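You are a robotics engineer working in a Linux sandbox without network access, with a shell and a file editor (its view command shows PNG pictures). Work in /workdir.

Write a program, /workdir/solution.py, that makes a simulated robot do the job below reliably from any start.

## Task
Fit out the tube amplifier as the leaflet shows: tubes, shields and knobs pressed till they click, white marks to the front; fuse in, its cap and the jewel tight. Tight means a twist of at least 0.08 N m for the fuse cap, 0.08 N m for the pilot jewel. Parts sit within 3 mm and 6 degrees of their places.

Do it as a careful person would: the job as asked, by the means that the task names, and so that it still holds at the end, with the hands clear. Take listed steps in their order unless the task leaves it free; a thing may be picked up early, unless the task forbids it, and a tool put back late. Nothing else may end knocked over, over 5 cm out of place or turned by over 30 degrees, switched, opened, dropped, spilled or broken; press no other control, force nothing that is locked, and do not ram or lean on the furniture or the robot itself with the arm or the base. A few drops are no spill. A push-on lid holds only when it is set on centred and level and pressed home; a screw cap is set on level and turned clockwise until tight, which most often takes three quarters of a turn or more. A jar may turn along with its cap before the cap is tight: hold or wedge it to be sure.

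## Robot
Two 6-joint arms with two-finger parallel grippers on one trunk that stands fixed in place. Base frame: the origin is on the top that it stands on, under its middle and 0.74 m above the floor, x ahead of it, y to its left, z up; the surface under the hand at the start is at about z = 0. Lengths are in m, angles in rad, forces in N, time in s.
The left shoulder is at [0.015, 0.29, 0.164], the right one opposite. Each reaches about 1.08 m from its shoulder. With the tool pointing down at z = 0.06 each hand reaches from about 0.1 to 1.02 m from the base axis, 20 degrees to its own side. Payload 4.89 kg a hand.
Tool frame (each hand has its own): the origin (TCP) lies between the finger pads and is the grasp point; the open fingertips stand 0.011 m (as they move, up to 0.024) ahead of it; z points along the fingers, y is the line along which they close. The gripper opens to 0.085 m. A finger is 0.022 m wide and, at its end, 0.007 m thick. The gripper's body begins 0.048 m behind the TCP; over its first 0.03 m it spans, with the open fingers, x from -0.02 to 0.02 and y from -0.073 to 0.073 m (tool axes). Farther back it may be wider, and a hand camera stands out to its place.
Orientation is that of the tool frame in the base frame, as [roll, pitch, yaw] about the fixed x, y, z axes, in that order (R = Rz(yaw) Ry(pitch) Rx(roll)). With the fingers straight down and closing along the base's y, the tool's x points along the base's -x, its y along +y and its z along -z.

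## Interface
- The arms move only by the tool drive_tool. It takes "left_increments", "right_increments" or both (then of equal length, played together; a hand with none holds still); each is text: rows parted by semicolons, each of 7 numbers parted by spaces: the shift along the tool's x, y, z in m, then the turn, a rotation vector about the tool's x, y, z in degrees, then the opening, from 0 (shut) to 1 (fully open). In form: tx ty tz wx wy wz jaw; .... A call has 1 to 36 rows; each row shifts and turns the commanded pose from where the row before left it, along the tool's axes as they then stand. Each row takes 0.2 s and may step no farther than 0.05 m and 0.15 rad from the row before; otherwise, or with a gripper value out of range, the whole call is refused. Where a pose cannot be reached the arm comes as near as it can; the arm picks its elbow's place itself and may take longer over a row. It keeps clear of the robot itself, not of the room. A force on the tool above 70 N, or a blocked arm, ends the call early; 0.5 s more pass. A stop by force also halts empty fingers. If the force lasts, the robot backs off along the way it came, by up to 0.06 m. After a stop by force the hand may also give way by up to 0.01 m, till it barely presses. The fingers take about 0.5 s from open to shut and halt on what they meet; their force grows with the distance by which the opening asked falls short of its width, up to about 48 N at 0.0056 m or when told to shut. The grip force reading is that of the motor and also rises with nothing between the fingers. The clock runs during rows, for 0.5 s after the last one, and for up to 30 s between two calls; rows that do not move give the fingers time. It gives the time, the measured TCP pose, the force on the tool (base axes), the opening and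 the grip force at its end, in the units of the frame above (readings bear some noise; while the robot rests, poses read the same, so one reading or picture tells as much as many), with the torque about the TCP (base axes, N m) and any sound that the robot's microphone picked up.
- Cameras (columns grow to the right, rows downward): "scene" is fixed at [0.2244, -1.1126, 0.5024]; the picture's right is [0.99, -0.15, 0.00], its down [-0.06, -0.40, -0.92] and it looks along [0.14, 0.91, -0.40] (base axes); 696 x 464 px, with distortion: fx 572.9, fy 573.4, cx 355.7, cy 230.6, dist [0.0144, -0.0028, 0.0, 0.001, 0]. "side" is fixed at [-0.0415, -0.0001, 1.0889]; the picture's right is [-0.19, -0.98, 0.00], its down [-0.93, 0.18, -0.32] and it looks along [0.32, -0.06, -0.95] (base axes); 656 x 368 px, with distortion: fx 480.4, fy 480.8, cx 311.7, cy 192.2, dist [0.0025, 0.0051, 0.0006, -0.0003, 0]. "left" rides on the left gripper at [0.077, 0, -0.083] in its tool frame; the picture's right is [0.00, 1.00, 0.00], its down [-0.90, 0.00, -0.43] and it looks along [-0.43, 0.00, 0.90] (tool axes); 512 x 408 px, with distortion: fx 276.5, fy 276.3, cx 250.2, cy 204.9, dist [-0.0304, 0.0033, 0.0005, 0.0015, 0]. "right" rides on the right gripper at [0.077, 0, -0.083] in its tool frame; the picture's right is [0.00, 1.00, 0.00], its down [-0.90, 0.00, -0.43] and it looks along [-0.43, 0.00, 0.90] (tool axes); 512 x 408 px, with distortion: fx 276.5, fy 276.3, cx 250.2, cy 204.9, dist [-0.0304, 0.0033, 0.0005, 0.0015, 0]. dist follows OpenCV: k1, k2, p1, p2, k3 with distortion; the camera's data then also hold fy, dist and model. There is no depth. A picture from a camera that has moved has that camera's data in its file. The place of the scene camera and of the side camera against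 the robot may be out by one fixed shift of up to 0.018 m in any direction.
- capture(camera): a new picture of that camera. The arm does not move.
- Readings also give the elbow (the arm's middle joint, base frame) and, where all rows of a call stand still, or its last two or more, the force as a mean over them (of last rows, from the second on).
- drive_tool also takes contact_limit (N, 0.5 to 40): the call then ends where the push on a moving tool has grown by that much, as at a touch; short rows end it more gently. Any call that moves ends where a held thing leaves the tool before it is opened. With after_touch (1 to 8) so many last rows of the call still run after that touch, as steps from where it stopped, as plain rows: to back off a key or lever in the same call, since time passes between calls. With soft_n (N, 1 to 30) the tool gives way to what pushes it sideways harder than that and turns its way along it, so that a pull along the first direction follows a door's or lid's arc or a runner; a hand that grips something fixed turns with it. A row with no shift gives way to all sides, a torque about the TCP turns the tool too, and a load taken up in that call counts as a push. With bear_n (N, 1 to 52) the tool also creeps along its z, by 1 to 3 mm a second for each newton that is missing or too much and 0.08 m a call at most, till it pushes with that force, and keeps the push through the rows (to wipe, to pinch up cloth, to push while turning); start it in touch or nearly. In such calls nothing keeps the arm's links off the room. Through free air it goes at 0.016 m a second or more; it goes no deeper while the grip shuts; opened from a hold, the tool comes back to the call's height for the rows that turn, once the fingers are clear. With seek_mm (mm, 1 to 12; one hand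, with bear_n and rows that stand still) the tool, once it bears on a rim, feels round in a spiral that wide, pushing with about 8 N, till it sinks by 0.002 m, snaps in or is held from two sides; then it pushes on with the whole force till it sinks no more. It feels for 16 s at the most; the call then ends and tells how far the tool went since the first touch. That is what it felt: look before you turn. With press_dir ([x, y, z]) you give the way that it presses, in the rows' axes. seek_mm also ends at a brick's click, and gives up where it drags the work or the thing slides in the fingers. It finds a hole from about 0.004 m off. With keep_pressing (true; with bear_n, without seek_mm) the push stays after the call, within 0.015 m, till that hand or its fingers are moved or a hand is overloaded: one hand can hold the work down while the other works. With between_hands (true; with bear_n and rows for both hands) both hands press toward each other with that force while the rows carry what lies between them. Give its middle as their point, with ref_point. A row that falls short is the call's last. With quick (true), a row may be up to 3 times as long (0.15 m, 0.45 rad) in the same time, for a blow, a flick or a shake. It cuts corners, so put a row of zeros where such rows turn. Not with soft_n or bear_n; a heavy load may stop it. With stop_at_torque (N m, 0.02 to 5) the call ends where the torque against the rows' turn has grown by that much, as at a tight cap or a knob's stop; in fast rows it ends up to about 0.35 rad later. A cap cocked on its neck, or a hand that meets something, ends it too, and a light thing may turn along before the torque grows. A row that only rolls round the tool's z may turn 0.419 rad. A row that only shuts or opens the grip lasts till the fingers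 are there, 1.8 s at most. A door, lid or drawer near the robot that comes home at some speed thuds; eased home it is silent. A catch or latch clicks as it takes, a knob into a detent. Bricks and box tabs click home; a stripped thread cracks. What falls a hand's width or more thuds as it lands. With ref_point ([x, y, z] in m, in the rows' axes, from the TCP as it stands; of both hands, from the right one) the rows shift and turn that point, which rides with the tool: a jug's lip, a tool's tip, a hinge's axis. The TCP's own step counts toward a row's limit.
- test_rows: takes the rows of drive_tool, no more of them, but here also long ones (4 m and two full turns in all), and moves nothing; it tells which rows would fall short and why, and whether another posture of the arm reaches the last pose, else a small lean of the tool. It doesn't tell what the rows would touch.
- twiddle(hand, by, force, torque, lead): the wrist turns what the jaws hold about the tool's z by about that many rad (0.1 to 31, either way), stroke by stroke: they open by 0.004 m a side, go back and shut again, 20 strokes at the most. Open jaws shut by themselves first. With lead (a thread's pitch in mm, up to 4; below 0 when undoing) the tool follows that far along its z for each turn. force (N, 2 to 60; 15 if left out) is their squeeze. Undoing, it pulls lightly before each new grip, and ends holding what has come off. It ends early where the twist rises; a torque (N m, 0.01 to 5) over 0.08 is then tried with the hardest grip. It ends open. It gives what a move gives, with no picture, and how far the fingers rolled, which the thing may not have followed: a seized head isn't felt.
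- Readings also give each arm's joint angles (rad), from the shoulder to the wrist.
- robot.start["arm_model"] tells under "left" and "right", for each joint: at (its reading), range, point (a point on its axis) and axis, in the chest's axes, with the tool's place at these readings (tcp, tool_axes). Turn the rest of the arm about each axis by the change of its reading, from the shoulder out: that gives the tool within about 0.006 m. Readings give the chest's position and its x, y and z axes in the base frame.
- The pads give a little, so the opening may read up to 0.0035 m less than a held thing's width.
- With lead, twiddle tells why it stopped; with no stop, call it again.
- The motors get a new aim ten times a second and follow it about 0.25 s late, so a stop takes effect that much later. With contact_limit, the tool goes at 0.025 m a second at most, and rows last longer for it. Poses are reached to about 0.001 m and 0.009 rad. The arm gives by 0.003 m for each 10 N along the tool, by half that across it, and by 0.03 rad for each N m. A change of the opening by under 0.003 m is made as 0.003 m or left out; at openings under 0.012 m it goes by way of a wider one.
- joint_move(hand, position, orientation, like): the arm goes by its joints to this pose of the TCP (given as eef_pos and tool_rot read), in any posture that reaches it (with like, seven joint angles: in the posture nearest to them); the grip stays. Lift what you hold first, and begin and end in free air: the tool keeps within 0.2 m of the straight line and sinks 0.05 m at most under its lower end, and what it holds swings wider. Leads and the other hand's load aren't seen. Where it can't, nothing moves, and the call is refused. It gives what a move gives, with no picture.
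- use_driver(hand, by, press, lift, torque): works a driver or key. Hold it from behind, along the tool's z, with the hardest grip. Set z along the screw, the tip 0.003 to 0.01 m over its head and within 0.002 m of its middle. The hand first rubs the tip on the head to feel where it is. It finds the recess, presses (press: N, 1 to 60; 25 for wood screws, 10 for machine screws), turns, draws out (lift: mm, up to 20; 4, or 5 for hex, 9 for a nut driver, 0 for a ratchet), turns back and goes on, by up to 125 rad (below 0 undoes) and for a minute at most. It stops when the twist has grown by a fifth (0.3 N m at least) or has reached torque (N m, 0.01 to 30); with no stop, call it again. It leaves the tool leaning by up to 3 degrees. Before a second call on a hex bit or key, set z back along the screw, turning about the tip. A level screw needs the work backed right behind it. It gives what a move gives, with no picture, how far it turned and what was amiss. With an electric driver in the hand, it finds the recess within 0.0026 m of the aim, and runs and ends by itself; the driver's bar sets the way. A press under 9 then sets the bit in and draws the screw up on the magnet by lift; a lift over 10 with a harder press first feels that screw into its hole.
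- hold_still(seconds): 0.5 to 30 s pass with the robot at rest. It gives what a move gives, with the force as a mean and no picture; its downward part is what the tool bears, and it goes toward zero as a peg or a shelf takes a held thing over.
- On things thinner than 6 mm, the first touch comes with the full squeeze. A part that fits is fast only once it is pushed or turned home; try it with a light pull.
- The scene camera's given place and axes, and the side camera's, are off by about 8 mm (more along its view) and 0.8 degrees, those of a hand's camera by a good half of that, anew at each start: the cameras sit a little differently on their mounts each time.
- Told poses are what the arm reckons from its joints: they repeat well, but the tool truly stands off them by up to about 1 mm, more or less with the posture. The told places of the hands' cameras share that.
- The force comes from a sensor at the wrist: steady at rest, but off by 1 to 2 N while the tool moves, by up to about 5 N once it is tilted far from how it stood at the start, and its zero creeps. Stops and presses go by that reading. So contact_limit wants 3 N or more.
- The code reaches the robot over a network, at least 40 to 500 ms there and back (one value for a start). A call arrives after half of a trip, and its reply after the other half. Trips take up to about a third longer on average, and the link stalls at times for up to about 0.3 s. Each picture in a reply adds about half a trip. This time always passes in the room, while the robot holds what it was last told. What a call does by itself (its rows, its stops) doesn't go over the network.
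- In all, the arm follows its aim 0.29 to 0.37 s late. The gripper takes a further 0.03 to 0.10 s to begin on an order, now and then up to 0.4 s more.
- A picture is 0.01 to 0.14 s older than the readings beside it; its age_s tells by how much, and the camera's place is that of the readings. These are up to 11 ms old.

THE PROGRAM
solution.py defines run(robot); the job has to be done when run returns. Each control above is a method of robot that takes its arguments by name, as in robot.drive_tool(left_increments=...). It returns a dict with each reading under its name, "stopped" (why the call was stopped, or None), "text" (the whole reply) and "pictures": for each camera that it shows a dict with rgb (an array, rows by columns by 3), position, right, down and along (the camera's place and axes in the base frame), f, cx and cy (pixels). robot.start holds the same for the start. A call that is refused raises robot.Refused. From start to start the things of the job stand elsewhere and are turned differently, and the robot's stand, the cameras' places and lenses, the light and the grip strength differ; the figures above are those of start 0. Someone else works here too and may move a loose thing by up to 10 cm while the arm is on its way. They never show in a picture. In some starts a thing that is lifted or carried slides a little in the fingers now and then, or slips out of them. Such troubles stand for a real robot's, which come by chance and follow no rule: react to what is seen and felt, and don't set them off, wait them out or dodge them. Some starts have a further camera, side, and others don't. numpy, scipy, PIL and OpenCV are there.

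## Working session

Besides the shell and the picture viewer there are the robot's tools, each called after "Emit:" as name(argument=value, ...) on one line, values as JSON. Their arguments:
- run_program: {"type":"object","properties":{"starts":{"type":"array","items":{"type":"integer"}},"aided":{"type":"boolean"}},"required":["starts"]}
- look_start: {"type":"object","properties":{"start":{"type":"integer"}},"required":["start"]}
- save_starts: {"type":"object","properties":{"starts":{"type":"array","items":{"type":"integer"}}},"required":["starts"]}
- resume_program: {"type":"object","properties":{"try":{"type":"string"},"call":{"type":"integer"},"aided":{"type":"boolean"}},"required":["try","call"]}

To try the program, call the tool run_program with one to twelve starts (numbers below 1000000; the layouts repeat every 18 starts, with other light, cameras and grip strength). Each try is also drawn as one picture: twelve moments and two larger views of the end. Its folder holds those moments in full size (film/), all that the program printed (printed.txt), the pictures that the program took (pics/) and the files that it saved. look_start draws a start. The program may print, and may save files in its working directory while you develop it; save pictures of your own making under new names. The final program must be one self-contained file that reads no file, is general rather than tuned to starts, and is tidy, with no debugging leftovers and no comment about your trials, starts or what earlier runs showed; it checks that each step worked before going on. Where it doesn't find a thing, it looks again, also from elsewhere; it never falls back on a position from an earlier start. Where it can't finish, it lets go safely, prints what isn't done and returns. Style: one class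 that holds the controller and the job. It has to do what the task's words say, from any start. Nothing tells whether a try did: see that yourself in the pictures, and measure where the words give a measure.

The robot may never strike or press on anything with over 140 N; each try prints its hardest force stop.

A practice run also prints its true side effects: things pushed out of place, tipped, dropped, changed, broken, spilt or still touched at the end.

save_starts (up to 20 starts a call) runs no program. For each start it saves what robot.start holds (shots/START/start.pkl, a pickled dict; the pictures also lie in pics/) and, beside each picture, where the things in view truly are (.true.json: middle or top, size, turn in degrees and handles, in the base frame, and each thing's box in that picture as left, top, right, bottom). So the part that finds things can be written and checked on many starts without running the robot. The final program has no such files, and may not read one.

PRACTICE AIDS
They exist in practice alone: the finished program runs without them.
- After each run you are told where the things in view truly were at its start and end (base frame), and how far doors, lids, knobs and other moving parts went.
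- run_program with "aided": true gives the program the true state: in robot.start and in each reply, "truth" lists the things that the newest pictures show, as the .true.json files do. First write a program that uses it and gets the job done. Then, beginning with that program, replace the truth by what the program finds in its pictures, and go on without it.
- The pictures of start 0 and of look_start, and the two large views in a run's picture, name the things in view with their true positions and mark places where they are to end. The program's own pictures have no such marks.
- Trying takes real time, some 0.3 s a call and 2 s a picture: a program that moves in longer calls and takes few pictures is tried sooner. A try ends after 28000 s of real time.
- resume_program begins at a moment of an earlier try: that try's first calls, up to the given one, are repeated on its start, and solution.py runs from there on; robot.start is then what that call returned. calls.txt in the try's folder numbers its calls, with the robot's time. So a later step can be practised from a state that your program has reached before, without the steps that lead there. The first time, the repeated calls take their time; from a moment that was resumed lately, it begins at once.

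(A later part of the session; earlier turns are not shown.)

```bash
cd /workdir; cat src/f_survey.py src/g_plan.py
```

```text
    # ---- Surveys and close looks

    def chart(self, view):
        """Lower the clutter map to the lowest rays that reach the bare bench in a picture."""
        self.shades(view)
        bare = np.uint8((view.bench * view.known > 0.5) & ~view.vivid)
        labels = cv2.connectedComponents(cv2.erode(bare, disc(1)), connectivity=4)[1]
        board = self.on_amp(list(product(np.linspace(-0.14, 0.14, 8), np.linspace(-0.33, 0.33, 16), [MAT])))
        pixels = self.project(view, board).astype(int)
        columns, rows = pixels[((pixels >= 0) & (pixels < bare.shape[::-1])).all(1)].T
        bare = np.float32(np.isin(labels, labels[rows, columns]) & (labels > 0))
        bare = cv2.erode(bare, disc(0 if self.mounts[view.hand].any() else 4))
        rows, columns = np.mgrid[0.5 : CELLS[0] : 2, 0.5 : CELLS[1] : 2]
        grid = np.stack([rows, columns, 0 * rows], -1) * CELL + [*CORNER, 0]
        lowest = np.full(rows.shape, UNSEEN, np.float32)
        for height in np.arange(0.26, -0.001, -0.01):
            lowest[sample(bare, self.project(view, grid + height * UP)) > 0.5] = max(height, 0)
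        self.clutter = np.minimum(self.clutter, lowest.repeat(2, 0).repeat(2, 1))
        self.clutter[self.fixtures() > 0] = 0.0

    @staticmethod
    def hand_for(name):
        return "left" if KINDS[name].rack else "right"

    def sift(self, found, wanted):
        """The surest of the parts found: one for each spot, and no more than are wanted."""
        kept = []
        for part in sorted(found, key=lambda part: -part.score):
            gaps = [np.linalg.norm((self.middle(part) - self.middle(other))[:2]) for other in kept]
            room = sum(other.name == part.name for other in kept) < wanted.count(part.name)
            if room and part.score > LIKENESS and min(gaps, default=1.0) > 0.019:
                kept.append(part)
        return kept

    def survey(self, hand):
        """Look over one hand's side of the bench and list the loose parts there anew."""
        names = [name for name in KINDS if self.hand_for(name) == hand]
        fitted = [part.name for part in self.parts if part.place is not None]
        wanted = [name for name in names for _ in KINDS[name].places[fitted.count(name) :]]
        names = sorted(set(wanted))
        views, found = [], []
        lookouts = LOOKOUTS[hand]
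        for batch in (lookouts[: len(lookouts) // 2], lookouts[len(lookouts) // 2 :]):
            for spot, distance, yaw, tilt in batch:
                target = self.on_amp([*spot, MAT])
                view = self.view_from(hand, target, distance, self.amp[2] + yaw, tilt)
                if view is not None:
                    self.chart(view)
                    views.append(view)
            racked = self.detect_racked(views, names)
            found = self.sift(racked, wanted)
            if len(found) < len(wanted):
                found = self.sift(racked + self.detect(views, names), wanted)
            if len(found) == len(wanted):
                break
        self.parts = found + [part for part in self.parts
                              if part.place is not None or part.name not in names]
        for part in found:
            patch = np.zeros(CELLS, np.float32)
            self.raise_patch(patch, self.body(part), 1.0)
            self.clutter[cv2.dilate(patch, disc(0.014 / CELL)) > 0] = 0.0

    def close_up(self, hand, part, target, directions):
        """A picture of a point on a part from the first of these yaws and tilts that will do."""
        ground = self.ground(part)
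        for (yaw, tilt), distance in product(directions, (0.18, 0.22)):
            eye = target - distance * frame(yaw, tilt) @ SIGHT
            if self.unobstructed(eye, target + 0.008 * np.eye(3) * [1, 1, -1], ground).all():
                view = self.view_from(hand, target, distance, yaw, tilt)
                if view is not None:
                    return view
        return None

    @staticmethod
    def around(yaw, spread, tilts):
        """Yaws and tilts, those nearest to this yaw first."""
        turns = sorted(range(-spread, spread + 1, 20), key=abs)
        return [(yaw + turn, tilt) for turn in turns for tilt in tilts]

    def adopt(self, part, fits):
        """Take over the pose of the best of these fits, if the part is there at all."""
        best = max(fits, key=lambda fit: fit.score, default=None)
        if best is None or best.score < LIKENESS - 0.1:
            raise RuntimeError(f"the {part.name} is no longer where it was seen")
        part.foot, part.axis, part.score = best.foot, best.axis, best.score

    def locate(self, view, part):
        """Bring a part's place up to date from a close picture; a rack leaves it little play."""
        if view is None:
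            raise RuntimeError(f"the {part.name} cannot be seen")
        if part.racked:
            part.foot = self.match([view], part, 0.0015).foot
        else:
            self.adopt(part, [self.refine([view], part, 0.012)])

    def find_mark(self, hand, part):
        """Go round an upright part until its white mark shows."""
        target = part.foot + part.kind.mark[2] / 1000 * UP
        for yaw in (0, -90, 90, 180):
            yaw = self.amp[2] - SIDES[hand] * yaw
            view = self.close_up(hand, part, target, self.around(yaw, 40, (0, 20, -20, 40)))
            if view is not None:
                seen = Record(**vars(part))
                self.locate(view, seen)
                part.mark, strength = self.read_mark(view, seen)
                if strength > 0.08:
                    return
        raise RuntimeError(f"the mark of the {part.name} was not found")

    def find_posture(self, hand, part):
        """See from two sides whether a part stands or lies, and which end is its foot."""
        middle = self.middle(part)
        views, yaw = [], self.amp[2] - SIDES[hand] * 30
        for spread in (160, 60):
            views.append(self.close_up(hand, part, middle, self.around(yaw, spread, (0, 15, -15))))
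            yaw = self.where(hand).yaw - SIDES[hand] * 90
        views = [view for view in views if view is not None]
        guesses = self.guesses(middle, -UP, [part.name], self.fixtures())
        self.adopt(part, self.best_fits(views, views[0], guesses) if views else [])
        if part.kind.hole is None:
            return
        if abs(part.axis[2]) < 0.5:
            views = []
            for way in (part.axis, -part.axis):
                end = self.middle(part) + way * part.kind.length / 2
                directions = self.around(bearing(-way), 20, (-20, -5))
                directions += self.around(bearing(way), 20, (65, 55))
                views.append(self.close_up(hand, part, end, directions))
        if sum(self.read_end(view, part) for view in views if view is not None) < 0:
            part.foot, part.axis = part.foot + part.kind.length * part.axis, -part.axis

    def examine(self, hand, part):
        """Find out from close by what the survey leaves open about a part."""
        if part.kind.mark and part.axis[2] > 0.5:
            self.find_mark(hand, part)
        elif not part.racked and (part.score < 0.85 or part.axis[2] < 0.5):
            self.find_posture(hand, part)
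        part.sure = True

    # ---- Grips and where they lead

    @staticmethod
    def grasp_of(part, yaw, tilt):
        """The pose in which the pads take a part, clear of what it rests on and will stand on."""
        axes = frame(yaw, tilt)
        kind, axis = part.kind, part.axis
        along = abs(axes[:, 2] @ axis)
        corner = PAD * (along + np.sqrt(max(1 - along**2, 0.0)))
        height = kind.grips[bool(along < 0.99)] + corner
        centre = part.foot + axis * (height if axis[2] > -0.5 else kind.length - height)
        if axis[2] < 0.5:
            back = axis * (axes[:, 2] @ axis) - axes[:, 2]
            centre += back / max(np.linalg.norm(back), 1e-6) * max(corner + 0.0025 - kind.radius, 0)
        return pose(centre - (fingertip(kind.width) - PAD) * axes[:, 2], yaw, tilt)

    @staticmethod
    def hold_of(part, point, axes):
        """How a part sits in the hand that takes it at this point, with these axes."""
        foot, axis = axes.T @ (part.foot - point) * [1, 0, 1], axes.T @ part.axis * [1, 0, 1]
        turn = None if part.mark is None else part.mark - bearing(axes[:, 1]) + 90
        return Record(part=part, foot=foot, axis=axis / np.linalg.norm(axis), turn=turn,
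                      lean=np.degrees(np.arctan2(axis[0], -axis[2])))

    @staticmethod
    def carrying(hold, foot, yaw, tilt):
        """The pose that brings the foot of a held part to this point."""
        return pose(foot - frame(yaw, tilt) @ hold.foot, yaw, tilt)

    def has_room(self, hand, kind, poses, ground):
        """Whether the hand has room at these poses to open from a part of this kind."""
        cloud = hand_cloud(kind.width + 2 * GAP)
        return all(self.headroom(hand, goal, cloud, ground) > 0.001 for goal in poses)

    def can_go(self, hand, poses):
        return self.in_reach(hand, self.route(hand, poses[0], SPAN), poses[1:])

    @staticmethod
    def approach(grasp):
        """The poses from which the hand looks at a part, goes on and takes it."""
        forward = frame(grasp.yaw, grasp.tilt)[:, 2]
        return [shifted(grasp, -share * STANDOFF * forward) for share in (1.0, 0.6, 0.3, 0.0)]

    def grasps(self, hand, part, ground):
        """The grips for which there is room round a part, the likeliest first, with their holds."""
        if abs(part.axis[2]) < 0.5:
            tilts = (45, -45, -30, 60, -20, 30, -60, 0, 15)
            yaws = [bearing(part.axis), bearing(-part.axis)]
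        else:
            tilts = (0, 15, -15, 30, -30, 45, -45) if part.axis[2] > 0 else (45, -45, -30, 60)
            first = self.amp[2] if part.mark is None else part.mark + 180
            yaws = [first + turn for turn in sorted(range(-165, 181, 15), key=abs)]
        for tilt, yaw in product(tilts, yaws):
            grasp = self.grasp_of(part, yaw, tilt)
            if self.has_room(hand, part.kind, self.approach(grasp)[::-1], ground):
                yield grasp, self.hold_of(part, grasp.point, frame(yaw, tilt))

    def seatings(self, hand, hold, place, ground):
        """The poses in which the hand can put what it holds into a place on the amplifier."""
        kind = hold.part.kind
        if abs(hold.lean) > (50 if kind.rack else 3):
            return
        turns = sorted(range(-165, 181, 15), key=abs) if hold.turn is None else [180 - hold.turn]
        for turn in turns:
            goal = self.carrying(hold, self.on_amp([*place, kind.home]), self.amp[2] + turn, hold.lean)
            sweep = [shifted(goal, 0, swing) for swing in (-10, 0, 10)]
            if self.has_room(hand, kind, sweep, ground):
                yield goal

    def clearings(self, hand, part):
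        """Points on the bare mat or table where a part can be set down, the roomiest first."""
        ground = self.obstacles(0.0, part)
        board = self.fixtures() > 0
        flat = np.where(board, abs(ground - MAT) < 0.001, ground < 0.001)
        flat &= cv2.morphologyEx(np.uint8(board), cv2.MORPH_GRADIENT, disc(0.02 / CELL)) == 0
        room = cv2.distanceTransform(np.uint8(ground < MAT + 0.009), cv2.DIST_L2, 5) * CELL
        points = np.dstack([*np.mgrid[: CELLS[0], : CELLS[1]] * CELL, ground]) + [*CORNER, 0]
        inward = abs((points - self.on_amp([0, 0, 0])) @ spin(self.amp[2]))
        reach = np.linalg.norm((points - self.bases[hand])[..., :2], axis=-1)
        good = flat & (room > 0.035) & (points[..., 0] > OWN_ROOM + 0.06) & (reach > 0.3)
        good &= (inward[..., 0] < 0.26) & (inward[..., 1] < 0.42)
        merit = np.where(good, np.minimum(room, 0.07) - 0.08 * abs(reach - 0.42), -1.0)
        for _ in range(8):
            best = np.unravel_index(merit.argmax(), merit.shape)
            if merit[best] > -1:
                yield points[best]
                merit[np.linalg.norm(points - points[best], axis=-1) < 0.04] = -1.0

    def stagings(self, hand, hold, upright, clearings, ground):
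        """The poses that set a held part down, upright or lying, such that a better grip follows."""
        part = hold.part
        tilts = [hold.lean] if upright else [wrap(hold.lean + 90), wrap(hold.lean - 90)]
        tilts = [tilt for tilt in tilts if abs(tilt) < 72]
        for spot, tilt, turn in product(clearings, tilts, sorted(range(-150, 181, 30), key=abs)):
            yaw = self.amp[2] + turn
            rest = self.resting(part.name, spot, frame(yaw, tilt) @ hold.axis, spot[2])
            goal = self.carrying(hold, rest.foot, yaw, tilt)
            if self.has_room(hand, part.kind, [goal], ground):
                leans = (abs(later.lean) for _, later in self.grasps(hand, rest, ground))
                if any(lean < (3 if upright else 62) for lean in leans):
                    yield goal

    def destination(self, hand, hold, place, aim, clearings, ground):
        """The first pose in reach that takes a held part "home", or sets it "upright" or "lying"."""
        if aim == "home":
            goals = self.seatings(hand, hold, place, ground)
        else:
            goals = self.stagings(hand, hold, aim == "upright", clearings, ground)
        return next((goal for goal in islice(goals, 12) if self.can_go(hand, [goal])), None)

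    def plan(self, hand, part, place):
        """A grip on a part, and what to do in it: go home if possible, else make a better grip."""
        clearings = list(self.clearings(hand, part))
        aims = ["home", "lying"] if part.kind.rack else ["home", "upright", "lying"]
        grounds = [self.obstacles(margin, part) for margin in (0.008, 0.004, 0.002)]
        refused = set()
        for aim, ground in product(aims[: 1 if part.racked or part.place else 3], grounds):
            for grasp, hold in self.grasps(hand, part, ground):
                key = round(grasp.yaw), grasp.tilt
                if key in refused or (aim == "home" and not any(self.seatings(hand, hold, place, grounds[1]))):
                    continue
                if aim != "home" and not any(self.stagings(hand, hold, aim == "upright", clearings, grounds[1])):
                    continue
                if not self.can_go(hand, self.approach(grasp) + [shifted(grasp, 0.05 * UP)]):
                    refused.add(key)
                elif self.destination(hand, hold, place, aim, clearings, grounds[1]) is not None:
                    return grasp, aim
        raise RuntimeError(f"there is no way to take the {part.name}")
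```

```bash
cd /workdir; cat src/h_handle.py src/i_job.py src/z_run.py; cat dev/mk.sh; cat dev/x3.py 2>/dev/null; ls dev
```

```text
    # ---- Taking, setting down and putting in

    def holding(self, hand, kind):
        return abs(self.opening(hand) - kind.width) < 0.003

    def clicked(self):
        return self.sounds.rfind("snap") > self.sounds.rfind("pop")

    def take(self, hand, part, grasp):
        """Go to a part and shut the fingers on it."""
        poses = self.approach(grasp)
        jaw = part.kind.width + 2 * GAP
        self.go(hand, poses[0], jaw)
        self.move(hand, poses[1:2])
        self.feel(hand, grasp)
        if np.linalg.norm(self.measured(hand)[0] - grasp.point) < 0.004:
            self.pause(hand, jaw=0.0)
            if self.holding(hand, part.kind):
                self.held[hand] = self.hold_of(part, *self.measured(hand))
                self.held[hand].taken = grasp
                return
            self.pause(hand, jaw=jaw)
        self.move(hand, poses[:1], step=0.01)
        raise RuntimeError(f"the fingers missed the {part.name}")

    def release(self, hand, place=None):
        """Open the fingers and lift them off the part."""
        hold = self.held[hand]
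        part = hold.part
        if place is not None:
            part.foot, part.axis = self.on_amp([*place, part.kind.home]), UP
        if hold.turn is not None:
            part.mark = self.where(hand).yaw + hold.turn
        part.place = place
        self.pause(hand, jaw=part.kind.width + 2 * GAP)
        self.held[hand] = None
        self.rise(hand, 0.04, step=0.015)

    def mark_in_hand(self, hand, view):
        """The bearing of a held part's mark from the hand's yaw, or NaN if it does not show."""
        hold = self.held[hand]
        point, axes = self.measured(hand)
        aloft = Record(kind=hold.part.kind, foot=point + axes @ hold.foot)
        mark, strength = self.read_mark(view, aloft)
        return mark - bearing(axes[:, 1]) + 90 if strength > 0.12 else np.nan

    def pick(self, hand, part, grasp):
        """Look at a part once more, take it and lift it; return False if it is fast."""
        if part.place is None:
            directions = [(grasp.yaw, np.clip(grasp.tilt, -15, 30))]
            directions += self.around(grasp.yaw, 160, (10, 30, -15))
            view = self.close_up(hand, part, self.middle(part), directions)
            self.locate(view, part)
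            if part.mark is not None:
                mark, strength = self.read_mark(view, part)
                part.mark = mark if strength > 0.14 else part.mark
            turn = wrap(2 * (bearing(part.axis) - grasp.yaw)) / 2 if abs(part.axis[2]) < 0.5 else 0
            grasp = self.grasp_of(part, grasp.yaw + turn, grasp.tilt)
            if not self.has_room(hand, part.kind, self.approach(grasp), self.obstacles(0.0, part)):
                raise RuntimeError(f"there is no room round the {part.name}")
        self.take(hand, part, grasp)
        if part.mark is not None:
            self.held[hand].shown = self.mark_in_hand(hand, self.look(hand))
        if part.place is not None and self.feel(hand, shifted(grasp, 0.01 * UP)):
            self.move(hand, [grasp])
            return False
        self.rise(hand, 0.03, step=0.01)
        return True

    def set_down(self, hand, goal):
        """Lower a held part until it touches the bench, and let go of it."""
        hold = self.held[hand]
        part = hold.part
        self.go(hand, shifted(goal, 0.025 * UP))
        if not self.feel(hand, shifted(goal, -0.006 * UP)):
            raise RuntimeError(f"the {part.name} met nothing to rest on")
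        axes = frame(goal.yaw, goal.tilt)
        part.foot, part.axis = goal.point + axes @ hold.foot, axes @ hold.axis
        part.sure, part.score = False, 0.0
        self.release(hand)

    def rim(self, foot):
        """How far over this point a part's foot first meets its hole or its post."""
        return max(self.height_at(self.ground(), foot) - foot[2], 0.0)

    def sink(self, hand, goal, entry):
        """Lower a held part into a hole whose rim is this much higher; return whether it is in."""
        hold = self.held[hand]
        down = [float(share) for share in -frame(goal.yaw, goal.tilt)[2]]

        def short():
            return self.measured(hand)[0][2] - goal.point[2]

        for turn in (0, 16, -16) if hold.turn is not None and hold.part.kind.rack else (0, 0, 0):
            self.move(hand, [shifted(goal, (entry + 0.016) * UP, turn)])
            self.feel(hand, shifted(goal, -0.003 * UP, turn))
            first = short()
            if first < 0.0035:
                return True
            stopped = self.pause(hand, bear_n=8, seek_mm=4, press_dir=down) or ""
            if short() < 0.0035 or "held" in stopped and (short() < 0.0075 or first - short() > 0.004):
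                return True
            self.rise(hand, 0.012, step=0.012)
        return False

    def insert(self, hand, place, goal):
        """Carry a held part to its place on the amplifier and lower it in."""
        hold = self.held[hand]
        part, kind = hold.part, hold.part.kind
        entry = self.rim(self.on_amp([*place, kind.home]))
        self.go(hand, shifted(goal, (entry + 0.06) * UP))
        view = self.look(hand)
        if hold.turn is not None:
            slid = wrap(self.mark_in_hand(hand, view) - hold.shown)
            hold.turn += slid if 2.5 < abs(slid) < 60 else 0
        self.track_amp(hand, view)
        yaw = goal.yaw if hold.turn is None else self.amp[2] + 180 - hold.turn
        goal = self.carrying(hold, self.on_amp([*place, kind.home]), yaw, hold.lean)
        if np.linalg.norm((self.where(hand).point - goal.point)[:2]) > 0.008:
            self.go(hand, shifted(goal, (entry + 0.06) * UP))
        if not self.holding(hand, kind):
            raise RuntimeError(f"the {part.name} slipped out of the fingers")
        self.sounds = ""
        if not self.sink(hand, goal, entry):
            raise RuntimeError(f"the {part.name} would not go in")

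    def put_back(self, hand):
        """Return a held part to where it was taken."""
        hold = self.held[hand]
        part = hold.part
        if part.racked or part.place is not None:
            goal = hold.taken
            entry = self.rim(part.foot)
            self.go(hand, shifted(goal, (entry + 0.03) * UP))
            if not self.sink(hand, goal, entry):
                self.feel(hand, goal)
            self.release(hand, part.place)
        else:
            self.set_down(hand, hold.taken)

    # ---- Making fast

    def upright_grasp(self, hand, part, turn):
        """A straight grip on a part on the amplifier, with room for this turn."""
        ground = self.obstacles(0.004, part)
        for yaw in sorted(range(-165, 181, 15), key=abs):
            grasp = self.grasp_of(part, self.amp[2] + yaw - turn / 2, 0)
            sweep = [shifted(grasp, 0, share * turn) for share in (0, 0.5, 1)]
            if self.has_room(hand, part.kind, sweep, ground) and self.can_go(hand, sweep):
                return grasp
        raise RuntimeError(f"there is no room for the hand at the {part.name}")

    def align(self, hand, part):
        """Turn a part in its place until its white mark is seen to face the front."""
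        for _ in range(5):
            target = part.foot + part.kind.mark[2] / 1000 * UP
            tilts = (-10, 5) if part.kind.rack else (15, 0)
            view = self.close_up(hand, part, target, self.around(self.amp[2], 40, tilts))
            if view is None:
                break
            self.track_amp(hand, view)
            part.mark, strength = self.read_mark(view, part)
            turn = wrap(self.amp[2] + 180 - part.mark)
            if strength < 0.1:
                break
            if abs(turn) < (4.5 if self.clicked() else 2.0):
                return
            turn = np.clip(turn, -60, 60)
            self.take(hand, part, self.upright_grasp(hand, part, turn))
            goal = shifted(self.where(hand), 0, turn)
            if self.clicked():
                self.rise(hand, 0.024, step=0.004)
                if not self.sink(hand, goal, self.rim(part.foot)):
                    raise RuntimeError(f"the {part.name} would not go back in")
            else:
                self.play(hand, self.rows(hand, [goal], turn=3.0), stop_at_torque=0.3)
            self.release(hand, part.place)
        raise RuntimeError(f"the mark of the {part.name} could not be brought to the front")

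    def press(self, hand, part):
        """Press on a part with shut fingers, harder and harder, until it clicks."""
        yaw = self.upright_grasp(hand, part, 0).yaw
        goal = pose(part.foot + (part.kind.length + fingertip(0)) * UP, yaw)
        self.go(hand, shifted(goal, 0.015 * UP), jaw=0.0)
        self.feel(hand, shifted(goal, -0.003 * UP))
        for force in (15, 25, 33, 41, 50):
            if not self.clicked():
                self.pause(hand, 6, bear_n=force)
        self.move(hand, [shifted(goal, 0.03 * UP)])

    def snap(self, hand, part):
        """Press a part home with its mark to the front; return whether it clicked."""
        for _ in range(3):
            if part.kind.mark:
                self.align(hand, part)
            if self.clicked():
                break
            self.press(hand, part)
            if not self.clicked():
                break
        return self.clicked()

    def twist(self, hand):
        """The torque against a clockwise turn."""
        return self.readings[hand + "_wrist_torque"][2]

    def tighten(self, hand, zero):
        """Turn on by small steps; return whether the part bears a tight twist."""
        for _ in range(8):
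            rows = self.rows(hand, [shifted(self.where(hand), 0, -0.7)])
            self.play(hand, rows + [([0.0] * 6, rows[-1][1])] * 2)
            if self.twist(hand) - zero > TIGHT:
                return True
        return False

    def screw(self, hand, place):
        """Screw a held part on, stroke by stroke, and let go; return whether it is tight."""
        hold = self.held[hand]
        part, kind = hold.part, hold.part.kind
        point, axes = self.measured(hand)
        part.foot, part.axis = np.array([*(point + axes @ hold.foot)[:2], kind.home]), UP
        part.place = place
        middle = self.grasp_of(part, self.where(hand).yaw, 0)
        ground = self.obstacles(0.004)
        ends = []
        for way in (1, -1):
            swings = (shifted(middle, 0, way * swing) for swing in range(10, 45, 5))
            ends.append([middle, *takewhile(lambda end: self.has_room(hand, kind, [end], ground), swings)][-1])
        turned, tight, zero = 0.0, False, self.twist(hand)
        while not tight and turned < 1200:
            here = self.where(hand)
            rows = self.rows(hand, [pose(here.point, ends[1].yaw)], turn=6.0)
            stopped = self.play(hand, rows, bear_n=5, stop_at_torque=TIGHT)
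            turned += max(wrap(here.yaw - self.where(hand).yaw), 15)
            tight = bool(stopped) and self.tighten(hand, zero)
            if not tight:
                self.pause(hand, 1, jaw=kind.width + 0.008)
                self.move(hand, ends[:1])
                zero = self.twist(hand)
                self.pause(hand, 1, jaw=0.0)
                if not self.holding(hand, kind):
                    break
        self.release(hand, place)
        return tight

    # ---- The job

    def fit(self, hand, part, place):
        """Bring a part to a place, by way of better grips if need be, and make it fast there."""
        for _ in range(5):
            if not part.sure:
                self.examine(hand, part)
            grasp, aim = self.plan(hand, part, place)
            if not self.pick(hand, part, grasp):
                if part.name in SCREWED:
                    return self.screw(hand, part.place)
                self.release(hand, part.place)
                return True
            clearings = list(self.clearings(hand, part))
            for margin in (0.004, 0.002):
                goal = self.destination(hand, self.held[hand], place, aim, clearings, self.obstacles(margin))
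                if goal is not None:
                    break
            else:
                raise RuntimeError(f"there is nowhere to take the {part.name}")
            if aim != "home":
                self.set_down(hand, goal)
                continue
            self.insert(hand, place, goal)
            if part.name in SCREWED:
                return self.screw(hand, place)
            self.release(hand, place)
            return part.name == "fuse" or self.snap(hand, part)
        raise RuntimeError(f"the {part.name} could not be stood up")

    def open_places(self, name):
        filled = [part.place for part in self.parts if part.name == name and part.done]
        return [place for place in KINDS[name].places if place not in filled]

    def choose(self, hand, name, skip):
        """The next part of a kind, and the place in which to try it."""
        parts = [part for part in self.parts if part.name == name and not part.done]
        if not parts:
            raise RuntimeError(f"no {name} was found")
        parts.sort(key=lambda part: part.first_x)
        pairs = sorted(zip(parts, self.open_places(name)), key=lambda pair: pair[0].axis[2] < 0.5)
        pairs = [pair for pair in pairs if pair[0].place is not None] or pairs
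        part, place = pairs[skip % len(pairs)]
        if name != "shield":
            return part, part.place or place
        return part, min([place] + self.open_places(name), key=part.tried.count)

    def let_go(self, hand):
        """Put back what the hand still holds, and get it clear."""
        hold = self.held[hand]
        if hold is not None and self.holding(hand, hold.part.kind):
            self.put_back(hand)
        self.held[hand] = None
        self.rise(hand, 0.04, step=0.015)

    def fit_all(self, name):
        """Fill each place of a kind, looking over the bench anew after any mishap."""
        hand = self.hand_for(name)
        self.use(hand)
        if self.amp is None:
            self.find_amp(hand)
        if not self.mounts[hand].any():
            self.calibrate(hand)
            self.survey(hand)
        mishaps = 0
        for _ in range(12):
            if not self.open_places(name):
                return
            try:
                part, place = self.choose(hand, name, mishaps)
                part.done = self.fit(hand, part, place)
                part.tried = part.tried + [place]
            except (RuntimeError, self.robot.Refused) as trouble:
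                mishaps += 1
                if mishaps > 5:
                    raise
                print(f"Looking again, since {trouble}.")
                self.let_go(hand)
                self.survey(hand)
        raise RuntimeError(f"a {name} would not hold in its place")

    def work(self):
        """Fit the parts in the leaflet's order, and take the hands away."""
        try:
            for name in KINDS:
                self.fit_all(name)
            print("The amplifier is fitted out.")
        except (RuntimeError, self.robot.Refused) as trouble:
            missing = [f"{len(self.open_places(name))} x {name}" for name in KINDS if self.open_places(name)]
            print(f"Gave up, since {trouble}. Not fitted: {', '.join(missing)}.")
        for hand in SIDES:
            try:
                self.let_go(hand)
                self.park(hand)
            except (RuntimeError, self.robot.Refused) as trouble:
                print(f"The {hand} hand is not clear, since {trouble}.")


def run(robot):
    Fitter(robot).work()
#!/bin/sh
# mk.sh [experiment]: build solution.py
cd /workdir
cat src/[a-y]_*.py > dev/core.py
if [ -n "$1" ]; then cat dev/core.py dev/harness.py dev/$1.py > solution.py; else cat dev/core.py src/z_run.py > solution.py; fi
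python -m py_compile solution.py
def desc(p): return '%s foot%s ax%s mark %s sc %.2f'%(p.name,(p.foot*1000).round(1),p.axis.round(2),None if p.mark is None else round(float(wrap(p.mark)),1),p.score)
def ps(g): return None if g is None else '%s y%.0f t%.0f'%((g.point*1000).round(1),wrap(g.yaw),g.tilt)
class Job(Dev):
    TAGS=('survey','find_mark','find_posture','pick','insert','align','calibrate')
    def L(s,*a): log('%6.1f #%d'%(s.t(),s.robot.n),*a)
    def tr(s,p):
        T=[t for t in s.readings.get('truth') or [] if t['name']==NAMES[p.name]]
        if not T: return ''
        m=s.middle(p); t=min(T,key=lambda t:np.linalg.norm(m-t['centre']))
        return '| truth d%s mark %.0f T%d'%(((m-t['centre'])*1000).round(1),wrap(t['yaw']-90),t['tilt'])
    def survey(s,h):
        s.tag='survey'; super().survey(h); s.L('survey',h,'amp',s.amp.round(4))
        for p in s.parts:
            if p.place is None and s.hand_for(p.name)==h: log('      ',desc(p))
    def calibrate(s,h): s.tag='cal'; k=s.keep; s.keep=False; super().calibrate(h); s.keep=k
    def examine(s,h,p):
        s.tag='exam'
        try: super().examine(h,p)
        finally: s.L(' examined',desc(p),s.tr(p))
    def read_end(s,v,p): e=super().read_end(v,p); s.L('   end v%d %.2f cos %.2f'%(v.n,e,(s.eye(v)[0]-p.foot)@p.axis/np.linalg.norm(s.eye(v)[0]-p.foot))); return e
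    def read_mark(s,v,p): m=super().read_mark(v,p); s.L('   mark v%d %s %.1f/%.2f'%(v.n,s.tag,wrap(m[0]),m[1]),s.tr(p) if hasattr(p,'name') else ''); return m
    def plan(s,h,p,place):
        c=time.process_time(); n=s.robot.n; g,aim=super().plan(h,p,place); s.L(' plan',p.name,place,ps(g),aim,'cpu %.1f calls %d'%(time.process_time()-c,s.robot.n-n)); return g,aim
    def adopt(s,p,fits):
        super().adopt(p,fits)
        if s.tag=='pick': s.L('   seen',desc(p),s.tr(p))
    def pick(s,h,p,g):
        s.tag='pick'; r=super().pick(h,p,g); s.L(' picked',r,'open',s.opening(h),'foot',(s.held[h].foot*1000).round(1)); return r
    def set_down(s,h,g): s.L(' set down',ps(g)); super().set_down(h,g)
    def insert(s,h,place,g): s.tag='insert'; s.L(' insert',ps(g)); super().insert(h,place,g)
    def track_amp(s,h,v):
        a=s.amp.copy(); n=s.n; super().track_amp(h,v); d=s.amp-a
        if s.n>n or np.hypot(*d[:2])>.001: s.L('   amp moved',(d[:2]*1000).round(1),d[2].round(2),'extra views',s.n-n)
    def align(s,h,p): s.tag='align'; super().align(h,p)
    def feel(s,h,g):
        r=super().feel(h,g)
        if r or s.held[h]: s.L('   feel',r,((s.measured(h)[0]-g.point)*1000).round(1),'F',s.force(h))
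        return r
    def play(s,h,rows,**o):
        r=super().play(h,rows,**o)
        if 'bear_n' in o or 'stop_at_torque' in o or (r and 'contact_limit' not in o):
            s.L('   ',{k:v for k,v in o.items() if k!='press_dir'},(s.measured(h)[0]*1000).round(1),'y%.1f'%wrap(s.where(h).yaw),'F',s.force(h),'Tz',s.twist(h),(r or '')[-70:],'CLICK' if s.clicked() else '')
        return r
    def tighten(s,h,z): y=s.where(h).yaw; r=super().tighten(h,z); s.L('   tighten',r,'zero',z,'Tz',s.twist(h),'turn %.1f'%wrap(y-s.where(h).yaw)); return r
    def note(s,reply):
        for l in reply['text'].splitlines():
            if 'heard' in l and 'snap' not in l: s.L('   !!',l)
        return super().note(reply)
    def fit(s,h,p,place):
        s.L('FIT',desc(p),place)
        try: r=super().fit(h,p,place)
        except Exception as e: s.L('TROUBLE',repr(e),traceback.format_exc().splitlines()[-7:-1:2]); raise
        s.L('DONE' if r else 'NOT FAST',p.name); return r
class Counted:
    def __init__(s,r): s.r=r; s.n=0; s.start=r.start; s.Refused=r.Refused
    def __getattr__(s,k):
        def f(**a): s.n+=1; return getattr(s.r,k)(**a)
        return f
def run(robot):
    s=Job(Counted(robot))
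    try: s.work()
    except Exception: log(traceback.format_exc()); raise
    s.L('END cpu',round(time.process_time()))
ba.py
base.py
core.py
crops.py
e1.py
e10.py
e11.py
e12.py
e13.py
e2.py
e3.py
e4.py
e5.py
e6.py
e7.py
e8.py
e9.py
ed.py
harness.py
lg.sh
meas.py
meas2.py
mk.sh
mont.py
off.py
ov.py
recal.py
sv.py
sweep.py
t1.py
t2.py
t3.py
t4.py
t5.py
t6.py
vis.py
x1.py
x2.py
x3.py
```

```bash
cd /workdir; cat dev/harness.py; cat dev/ed.py; ls runs | tail -8; cat runs/024_start7/log.txt | tail -70
```

```text
import builtins, pickle, time, traceback
def log(*a):
    with open('log.txt','a') as f: builtins.print(*a,file=f)
NAMES={'rectifier':'rectifier tube','power tube':'power tube','preamp tube':'preamp tube','shield':'tube shield','fuse':'glass fuse','fuse cap':'fuse cap','jewel':'pilot jewel','knob':'amplifier knob'}
class Dev(Fitter):
    n=0; tag='v'; keep=True
    def view_of(s,hand,picture):
        v=super().view_of(hand,picture); s.n+=1; v.n=s.n
        if s.keep:
            pic=dict(picture); rgb=pic.pop('rgb'); name='v%03d_%s'%(s.n,s.tag); cv2.imwrite(name+'.png',rgb[...,::-1])
            h=s.held[hand]
            pickle.dump(dict(pic=pic,hand=hand,read={k:x for k,x in s.readings.items() if k not in('pictures','arm_model')},mounts=dict(s.mounts),amp=s.amp,
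                hold=None if h is None else dict(name=h.part.name,foot=h.foot,axis=h.axis),
                parts=[{k:x for k,x in vars(p).items() if k!='kind'} for p in s.parts]),open(name+'.pkl','wb'))
        return v
    def t(s): return round(s.readings['time_s'],1)
def sub(f,a,b):
    f='/workdir/'+f; s=open(f).read(); assert s.count(a)==1,(f,a,s.count(a)); open(f,'w').write(s.replace(a,b))
022_start46
022_start48
022_start49
022_start51
023_start0
023_start7
024_start0
024_start7
       fuse cap foot[ 367.  -299.2   12. ] ax[0. 0. 1.] mark None sc 0.72
       knob foot[ 223.9 -224.3   12. ] ax[0. 0. 1.] mark None sc 0.72
 447.9 #298 FIT shield foot[ 292.5 -224.2   12. ] ax[0. 0. 1.] mark None sc 0.91 (-0.002, -0.056)
 447.9 #298  examined shield foot[ 292.5 -224.2   12. ] ax[0. 0. 1.] mark None sc 0.91 | truth d[-0.5  0.8 -0.5] mark -180 T0
 447.9 #300  plan shield (-0.002, -0.056) [ 292.5 -224.2   67.7] y0 t0 home cpu 0.3 calls 2
 467.8 #303    seen shield foot[ 293.7 -224.6   12. ] ax[0. 0. 1.] mark None sc 0.93 | truth d[ 0.7  0.4 -0.5] mark -180 T0
 480.1 #310  picked True open 0.0299 foot [ 0.4  0.  55.4]
 480.1 #311  insert [307.6 -55.3 129.4] y0 t-0
 491.5 #316    feel True [ 0.8 -0.   4.6] F [ 0.4 -0.6  1.3]
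 500.9 #323    feel True [-0.1  0.4  4.1] F [-0.1 -0.2  1.2]
 502.9 #324     {'bear_n': 15} [307.1 -54.3 153.8] y0.1 F [-2.3 -1.1 14.6] Tz -0.02  
 505.0 #325     {'bear_n': 25} [306.7 -54.9 152.7] y0.1 F [-5.7 -4.9 26.2] Tz -0.01  CLICK
 506.4 #326 DONE shield
 506.4 #326 FIT shield foot[ 358.6 -223.9   12. ] ax[0. 0. 1.] mark None sc 0.92 (-0.002, 0.0)
 506.4 #326  examined shield foot[ 358.6 -223.9   12. ] ax[0. 0. 1.] mark None sc 0.92 | truth d[-0.4  1.1 -0.5] mark -180 T0
 506.4 #328  plan shield (-0.002, 0.0) [ 358.6 -223.9   67.7] y45 t0 home cpu 0.2 calls 2
 512.8 #332    seen shield foot[ 359.  -224.3   12. ] ax[0. 0. 1.] mark None sc 0.92 | truth d[-0.   0.7 -0.5] mark -180 T0
 525.1 #339  picked True open 0.0288 foot [-0.   0.  57.4]
 525.1 #340  insert [307.1   0.7 131.4] y0 t0
 537.4 #345    feel True [ 0.7 -0.3  4.5] F [ 0.  -0.7  1.5]
 546.4 #352    feel True [0.4 0.7 3.9] F [-0.3 -0.1  1.3]
 548.4 #353     {'bear_n': 15} [307.9   1.8 153.6] y0.4 F [-0.6 -0.8 14.6] Tz -0.01  
 550.5 #354     {'bear_n': 25} [308.    1.8 152.7] y0.4 F [-4.7 -4.8 22.8] Tz -0.02  CLICK
 551.9 #355 DONE shield
 551.9 #355 FIT shield foot[ 424.5 -224.4   12. ] ax[0. 0. 1.] mark None sc 0.93 (-0.002, 0.056)
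 551.9 #355  examined shield foot[ 424.5 -224.4   12. ] ax[0. 0. 1.] mark None sc 0.93 | truth d[-0.5  0.6 -0.5] mark -180 T0
 551.9 #357  plan shield (-0.002, 0.056) [ 424.5 -224.4   67.7] y0 t0 home cpu 0.2 calls 2
 558.0 #361    seen shield foot[ 424.9 -224.4   12. ] ax[0. 0. 1.] mark None sc 0.93 | truth d[-0.1  0.6 -0.5] mark -180 T0
 570.3 #368  picked True open 0.0299 foot [-0.7  0.  55.5]
 570.3 #369  insert [306.5  56.6 129.5] y0 t0
 582.5 #374    feel True [-0.6 -0.1  4.5] F [ 0.  -0.3  1.3]
 591.5 #381    feel True [ 0.1 -0.   4. ] F [-0.3  0.1  1.4]
 593.5 #382     {'bear_n': 15} [307.7  56.8 153.8] y0.2 F [-1.7 -0.4 14.6] Tz -0.03  
 595.6 #383     {'bear_n': 25} [307.3  56.7 152.6] y0.2 F [-4.7 -5.  25.1] Tz -0.02  CLICK
 597.0 #384 DONE shield
 603.8 #386 FIT fuse foot[196.8 236.7  12. ] ax[0. 0. 1.] mark None sc 0.99 (-0.008, 0.132)
 603.8 #386  examined fuse foot[196.8 236.7  12. ] ax[0. 0. 1.] mark None sc 0.99 | truth d[1.8 1.7 0. ] mark -180 T0
 603.8 #390  plan fuse (-0.008, 0.132) [196.8 236.7  57.5] y15 t0 home cpu 0.3 calls 4
 603.8 #390 TROUBLE RuntimeError('the fuse cannot be seen') ['                    ~~~~~~~~~~~~^^^^^^^', '    self.locate(view, part)', '  File "solution.py", line 1035, in locate']
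 626.1 #402 survey left amp [0.3092 0.0005 0.0639]
       fuse foot[196.9 236.9  12. ] ax[0. 0. 1.] mark None sc 1.07
 626.1 #402 FIT fuse foot[196.9 236.9  12. ] ax[0. 0. 1.] mark None sc 1.07 (-0.008, 0.132)
 626.1 #402  examined fuse foot[196.9 236.9  12. ] ax[0. 0. 1.] mark None sc 1.07 | truth d[1.9 1.9 0. ] mark -180 T0
 626.1 #404  plan fuse (-0.008, 0.132) [196.9 236.9  57.5] y0 t0 home cpu 0.2 calls 2
 626.1 #404 TROUBLE RuntimeError('the fuse cannot be seen') ['                    ~~~~~~~~~~~~^^^^^^^', '    self.locate(view, part)', '  File "solution.py", line 1035, in locate']
 644.6 #414 survey left amp [0.3092 0.0005 0.0639]
       fuse foot[196.9 236.6  12. ] ax[0. 0. 1.] mark None sc 1.04
 644.6 #414 FIT fuse foot[196.9 236.6  12. ] ax[0. 0. 1.] mark None sc 1.04 (-0.008, 0.132)
 644.6 #414  examined fuse foot[196.9 236.6  12. ] ax[0. 0. 1.] mark None sc 1.04 | truth d[1.9 1.6 0. ] mark -180 T0
 644.6 #416  plan fuse (-0.008, 0.132) [196.9 236.6  57.5] y0 t0 home cpu 0.3 calls 2
 644.6 #416 TROUBLE RuntimeError('the fuse cannot be seen') ['                    ~~~~~~~~~~~~^^^^^^^', '    self.locate(view, part)', '  File "solution.py", line 1035, in locate']
 663.4 #426 survey left amp [0.3092 0.0005 0.0639]
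       fuse foot[196.9 236.6  12. ] ax[0. 0. 1.] mark None sc 1.05
 663.4 #426 FIT fuse foot[196.9 236.6  12. ] ax[0. 0. 1.] mark None sc 1.05 (-0.008, 0.132)
 663.4 #426  examined fuse foot[196.9 236.6  12. ] ax[0. 0. 1.] mark None sc 1.05 | truth d[1.9 1.6 0. ] mark -180 T0
 663.4 #428  plan fuse (-0.008, 0.132) [196.9 236.6  57.5] y0 t0 home cpu 0.3 calls 2
 663.4 #428 TROUBLE RuntimeError('the fuse cannot be seen') ['                    ~~~~~~~~~~~~^^^^^^^', '    self.locate(view, part)', '  File "solution.py", line 1035, in locate']
 682.2 #438 survey left amp [0.3092 0.0005 0.0639]
       fuse foot[196.9 236.6  12. ] ax[0. 0. 1.] mark None sc 1.05
 682.2 #438 FIT fuse foot[196.9 236.6  12. ] ax[0. 0. 1.] mark None sc 1.05 (-0.008, 0.132)
 682.2 #438  examined fuse foot[196.9 236.6  12. ] ax[0. 0. 1.] mark None sc 1.05 | truth d[1.9 1.6 0. ] mark -180 T0
 682.2 #440  plan fuse (-0.008, 0.132) [196.9 236.6  57.5] y0 t0 home cpu 0.3 calls 2
 682.2 #440 TROUBLE RuntimeError('the fuse cannot be seen') ['                    ~~~~~~~~~~~~^^^^^^^', '    self.locate(view, part)', '  File "solution.py", line 1035, in locate']
 700.8 #450 survey left amp [0.3092 0.0005 0.0639]
       fuse foot[196.9 236.9  12. ] ax[0. 0. 1.] mark None sc 1.04
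 700.8 #450 FIT fuse foot[196.9 236.9  12. ] ax[0. 0. 1.] mark None sc 1.04 (-0.008, 0.132)
 700.8 #450  examined fuse foot[196.9 236.9  12. ] ax[0. 0. 1.] mark None sc 1.04 | truth d[1.9 1.9 0. ] mark -180 T0
 700.8 #452  plan fuse (-0.008, 0.132) [196.9 236.9  57.5] y0 t0 home cpu 0.2 calls 2
 700.8 #452 TROUBLE RuntimeError('the fuse cannot be seen') ['                    ~~~~~~~~~~~~^^^^^^^', '    self.locate(view, part)', '  File "solution.py", line 1035, in locate']
 713.4 #458 END cpu 35
```

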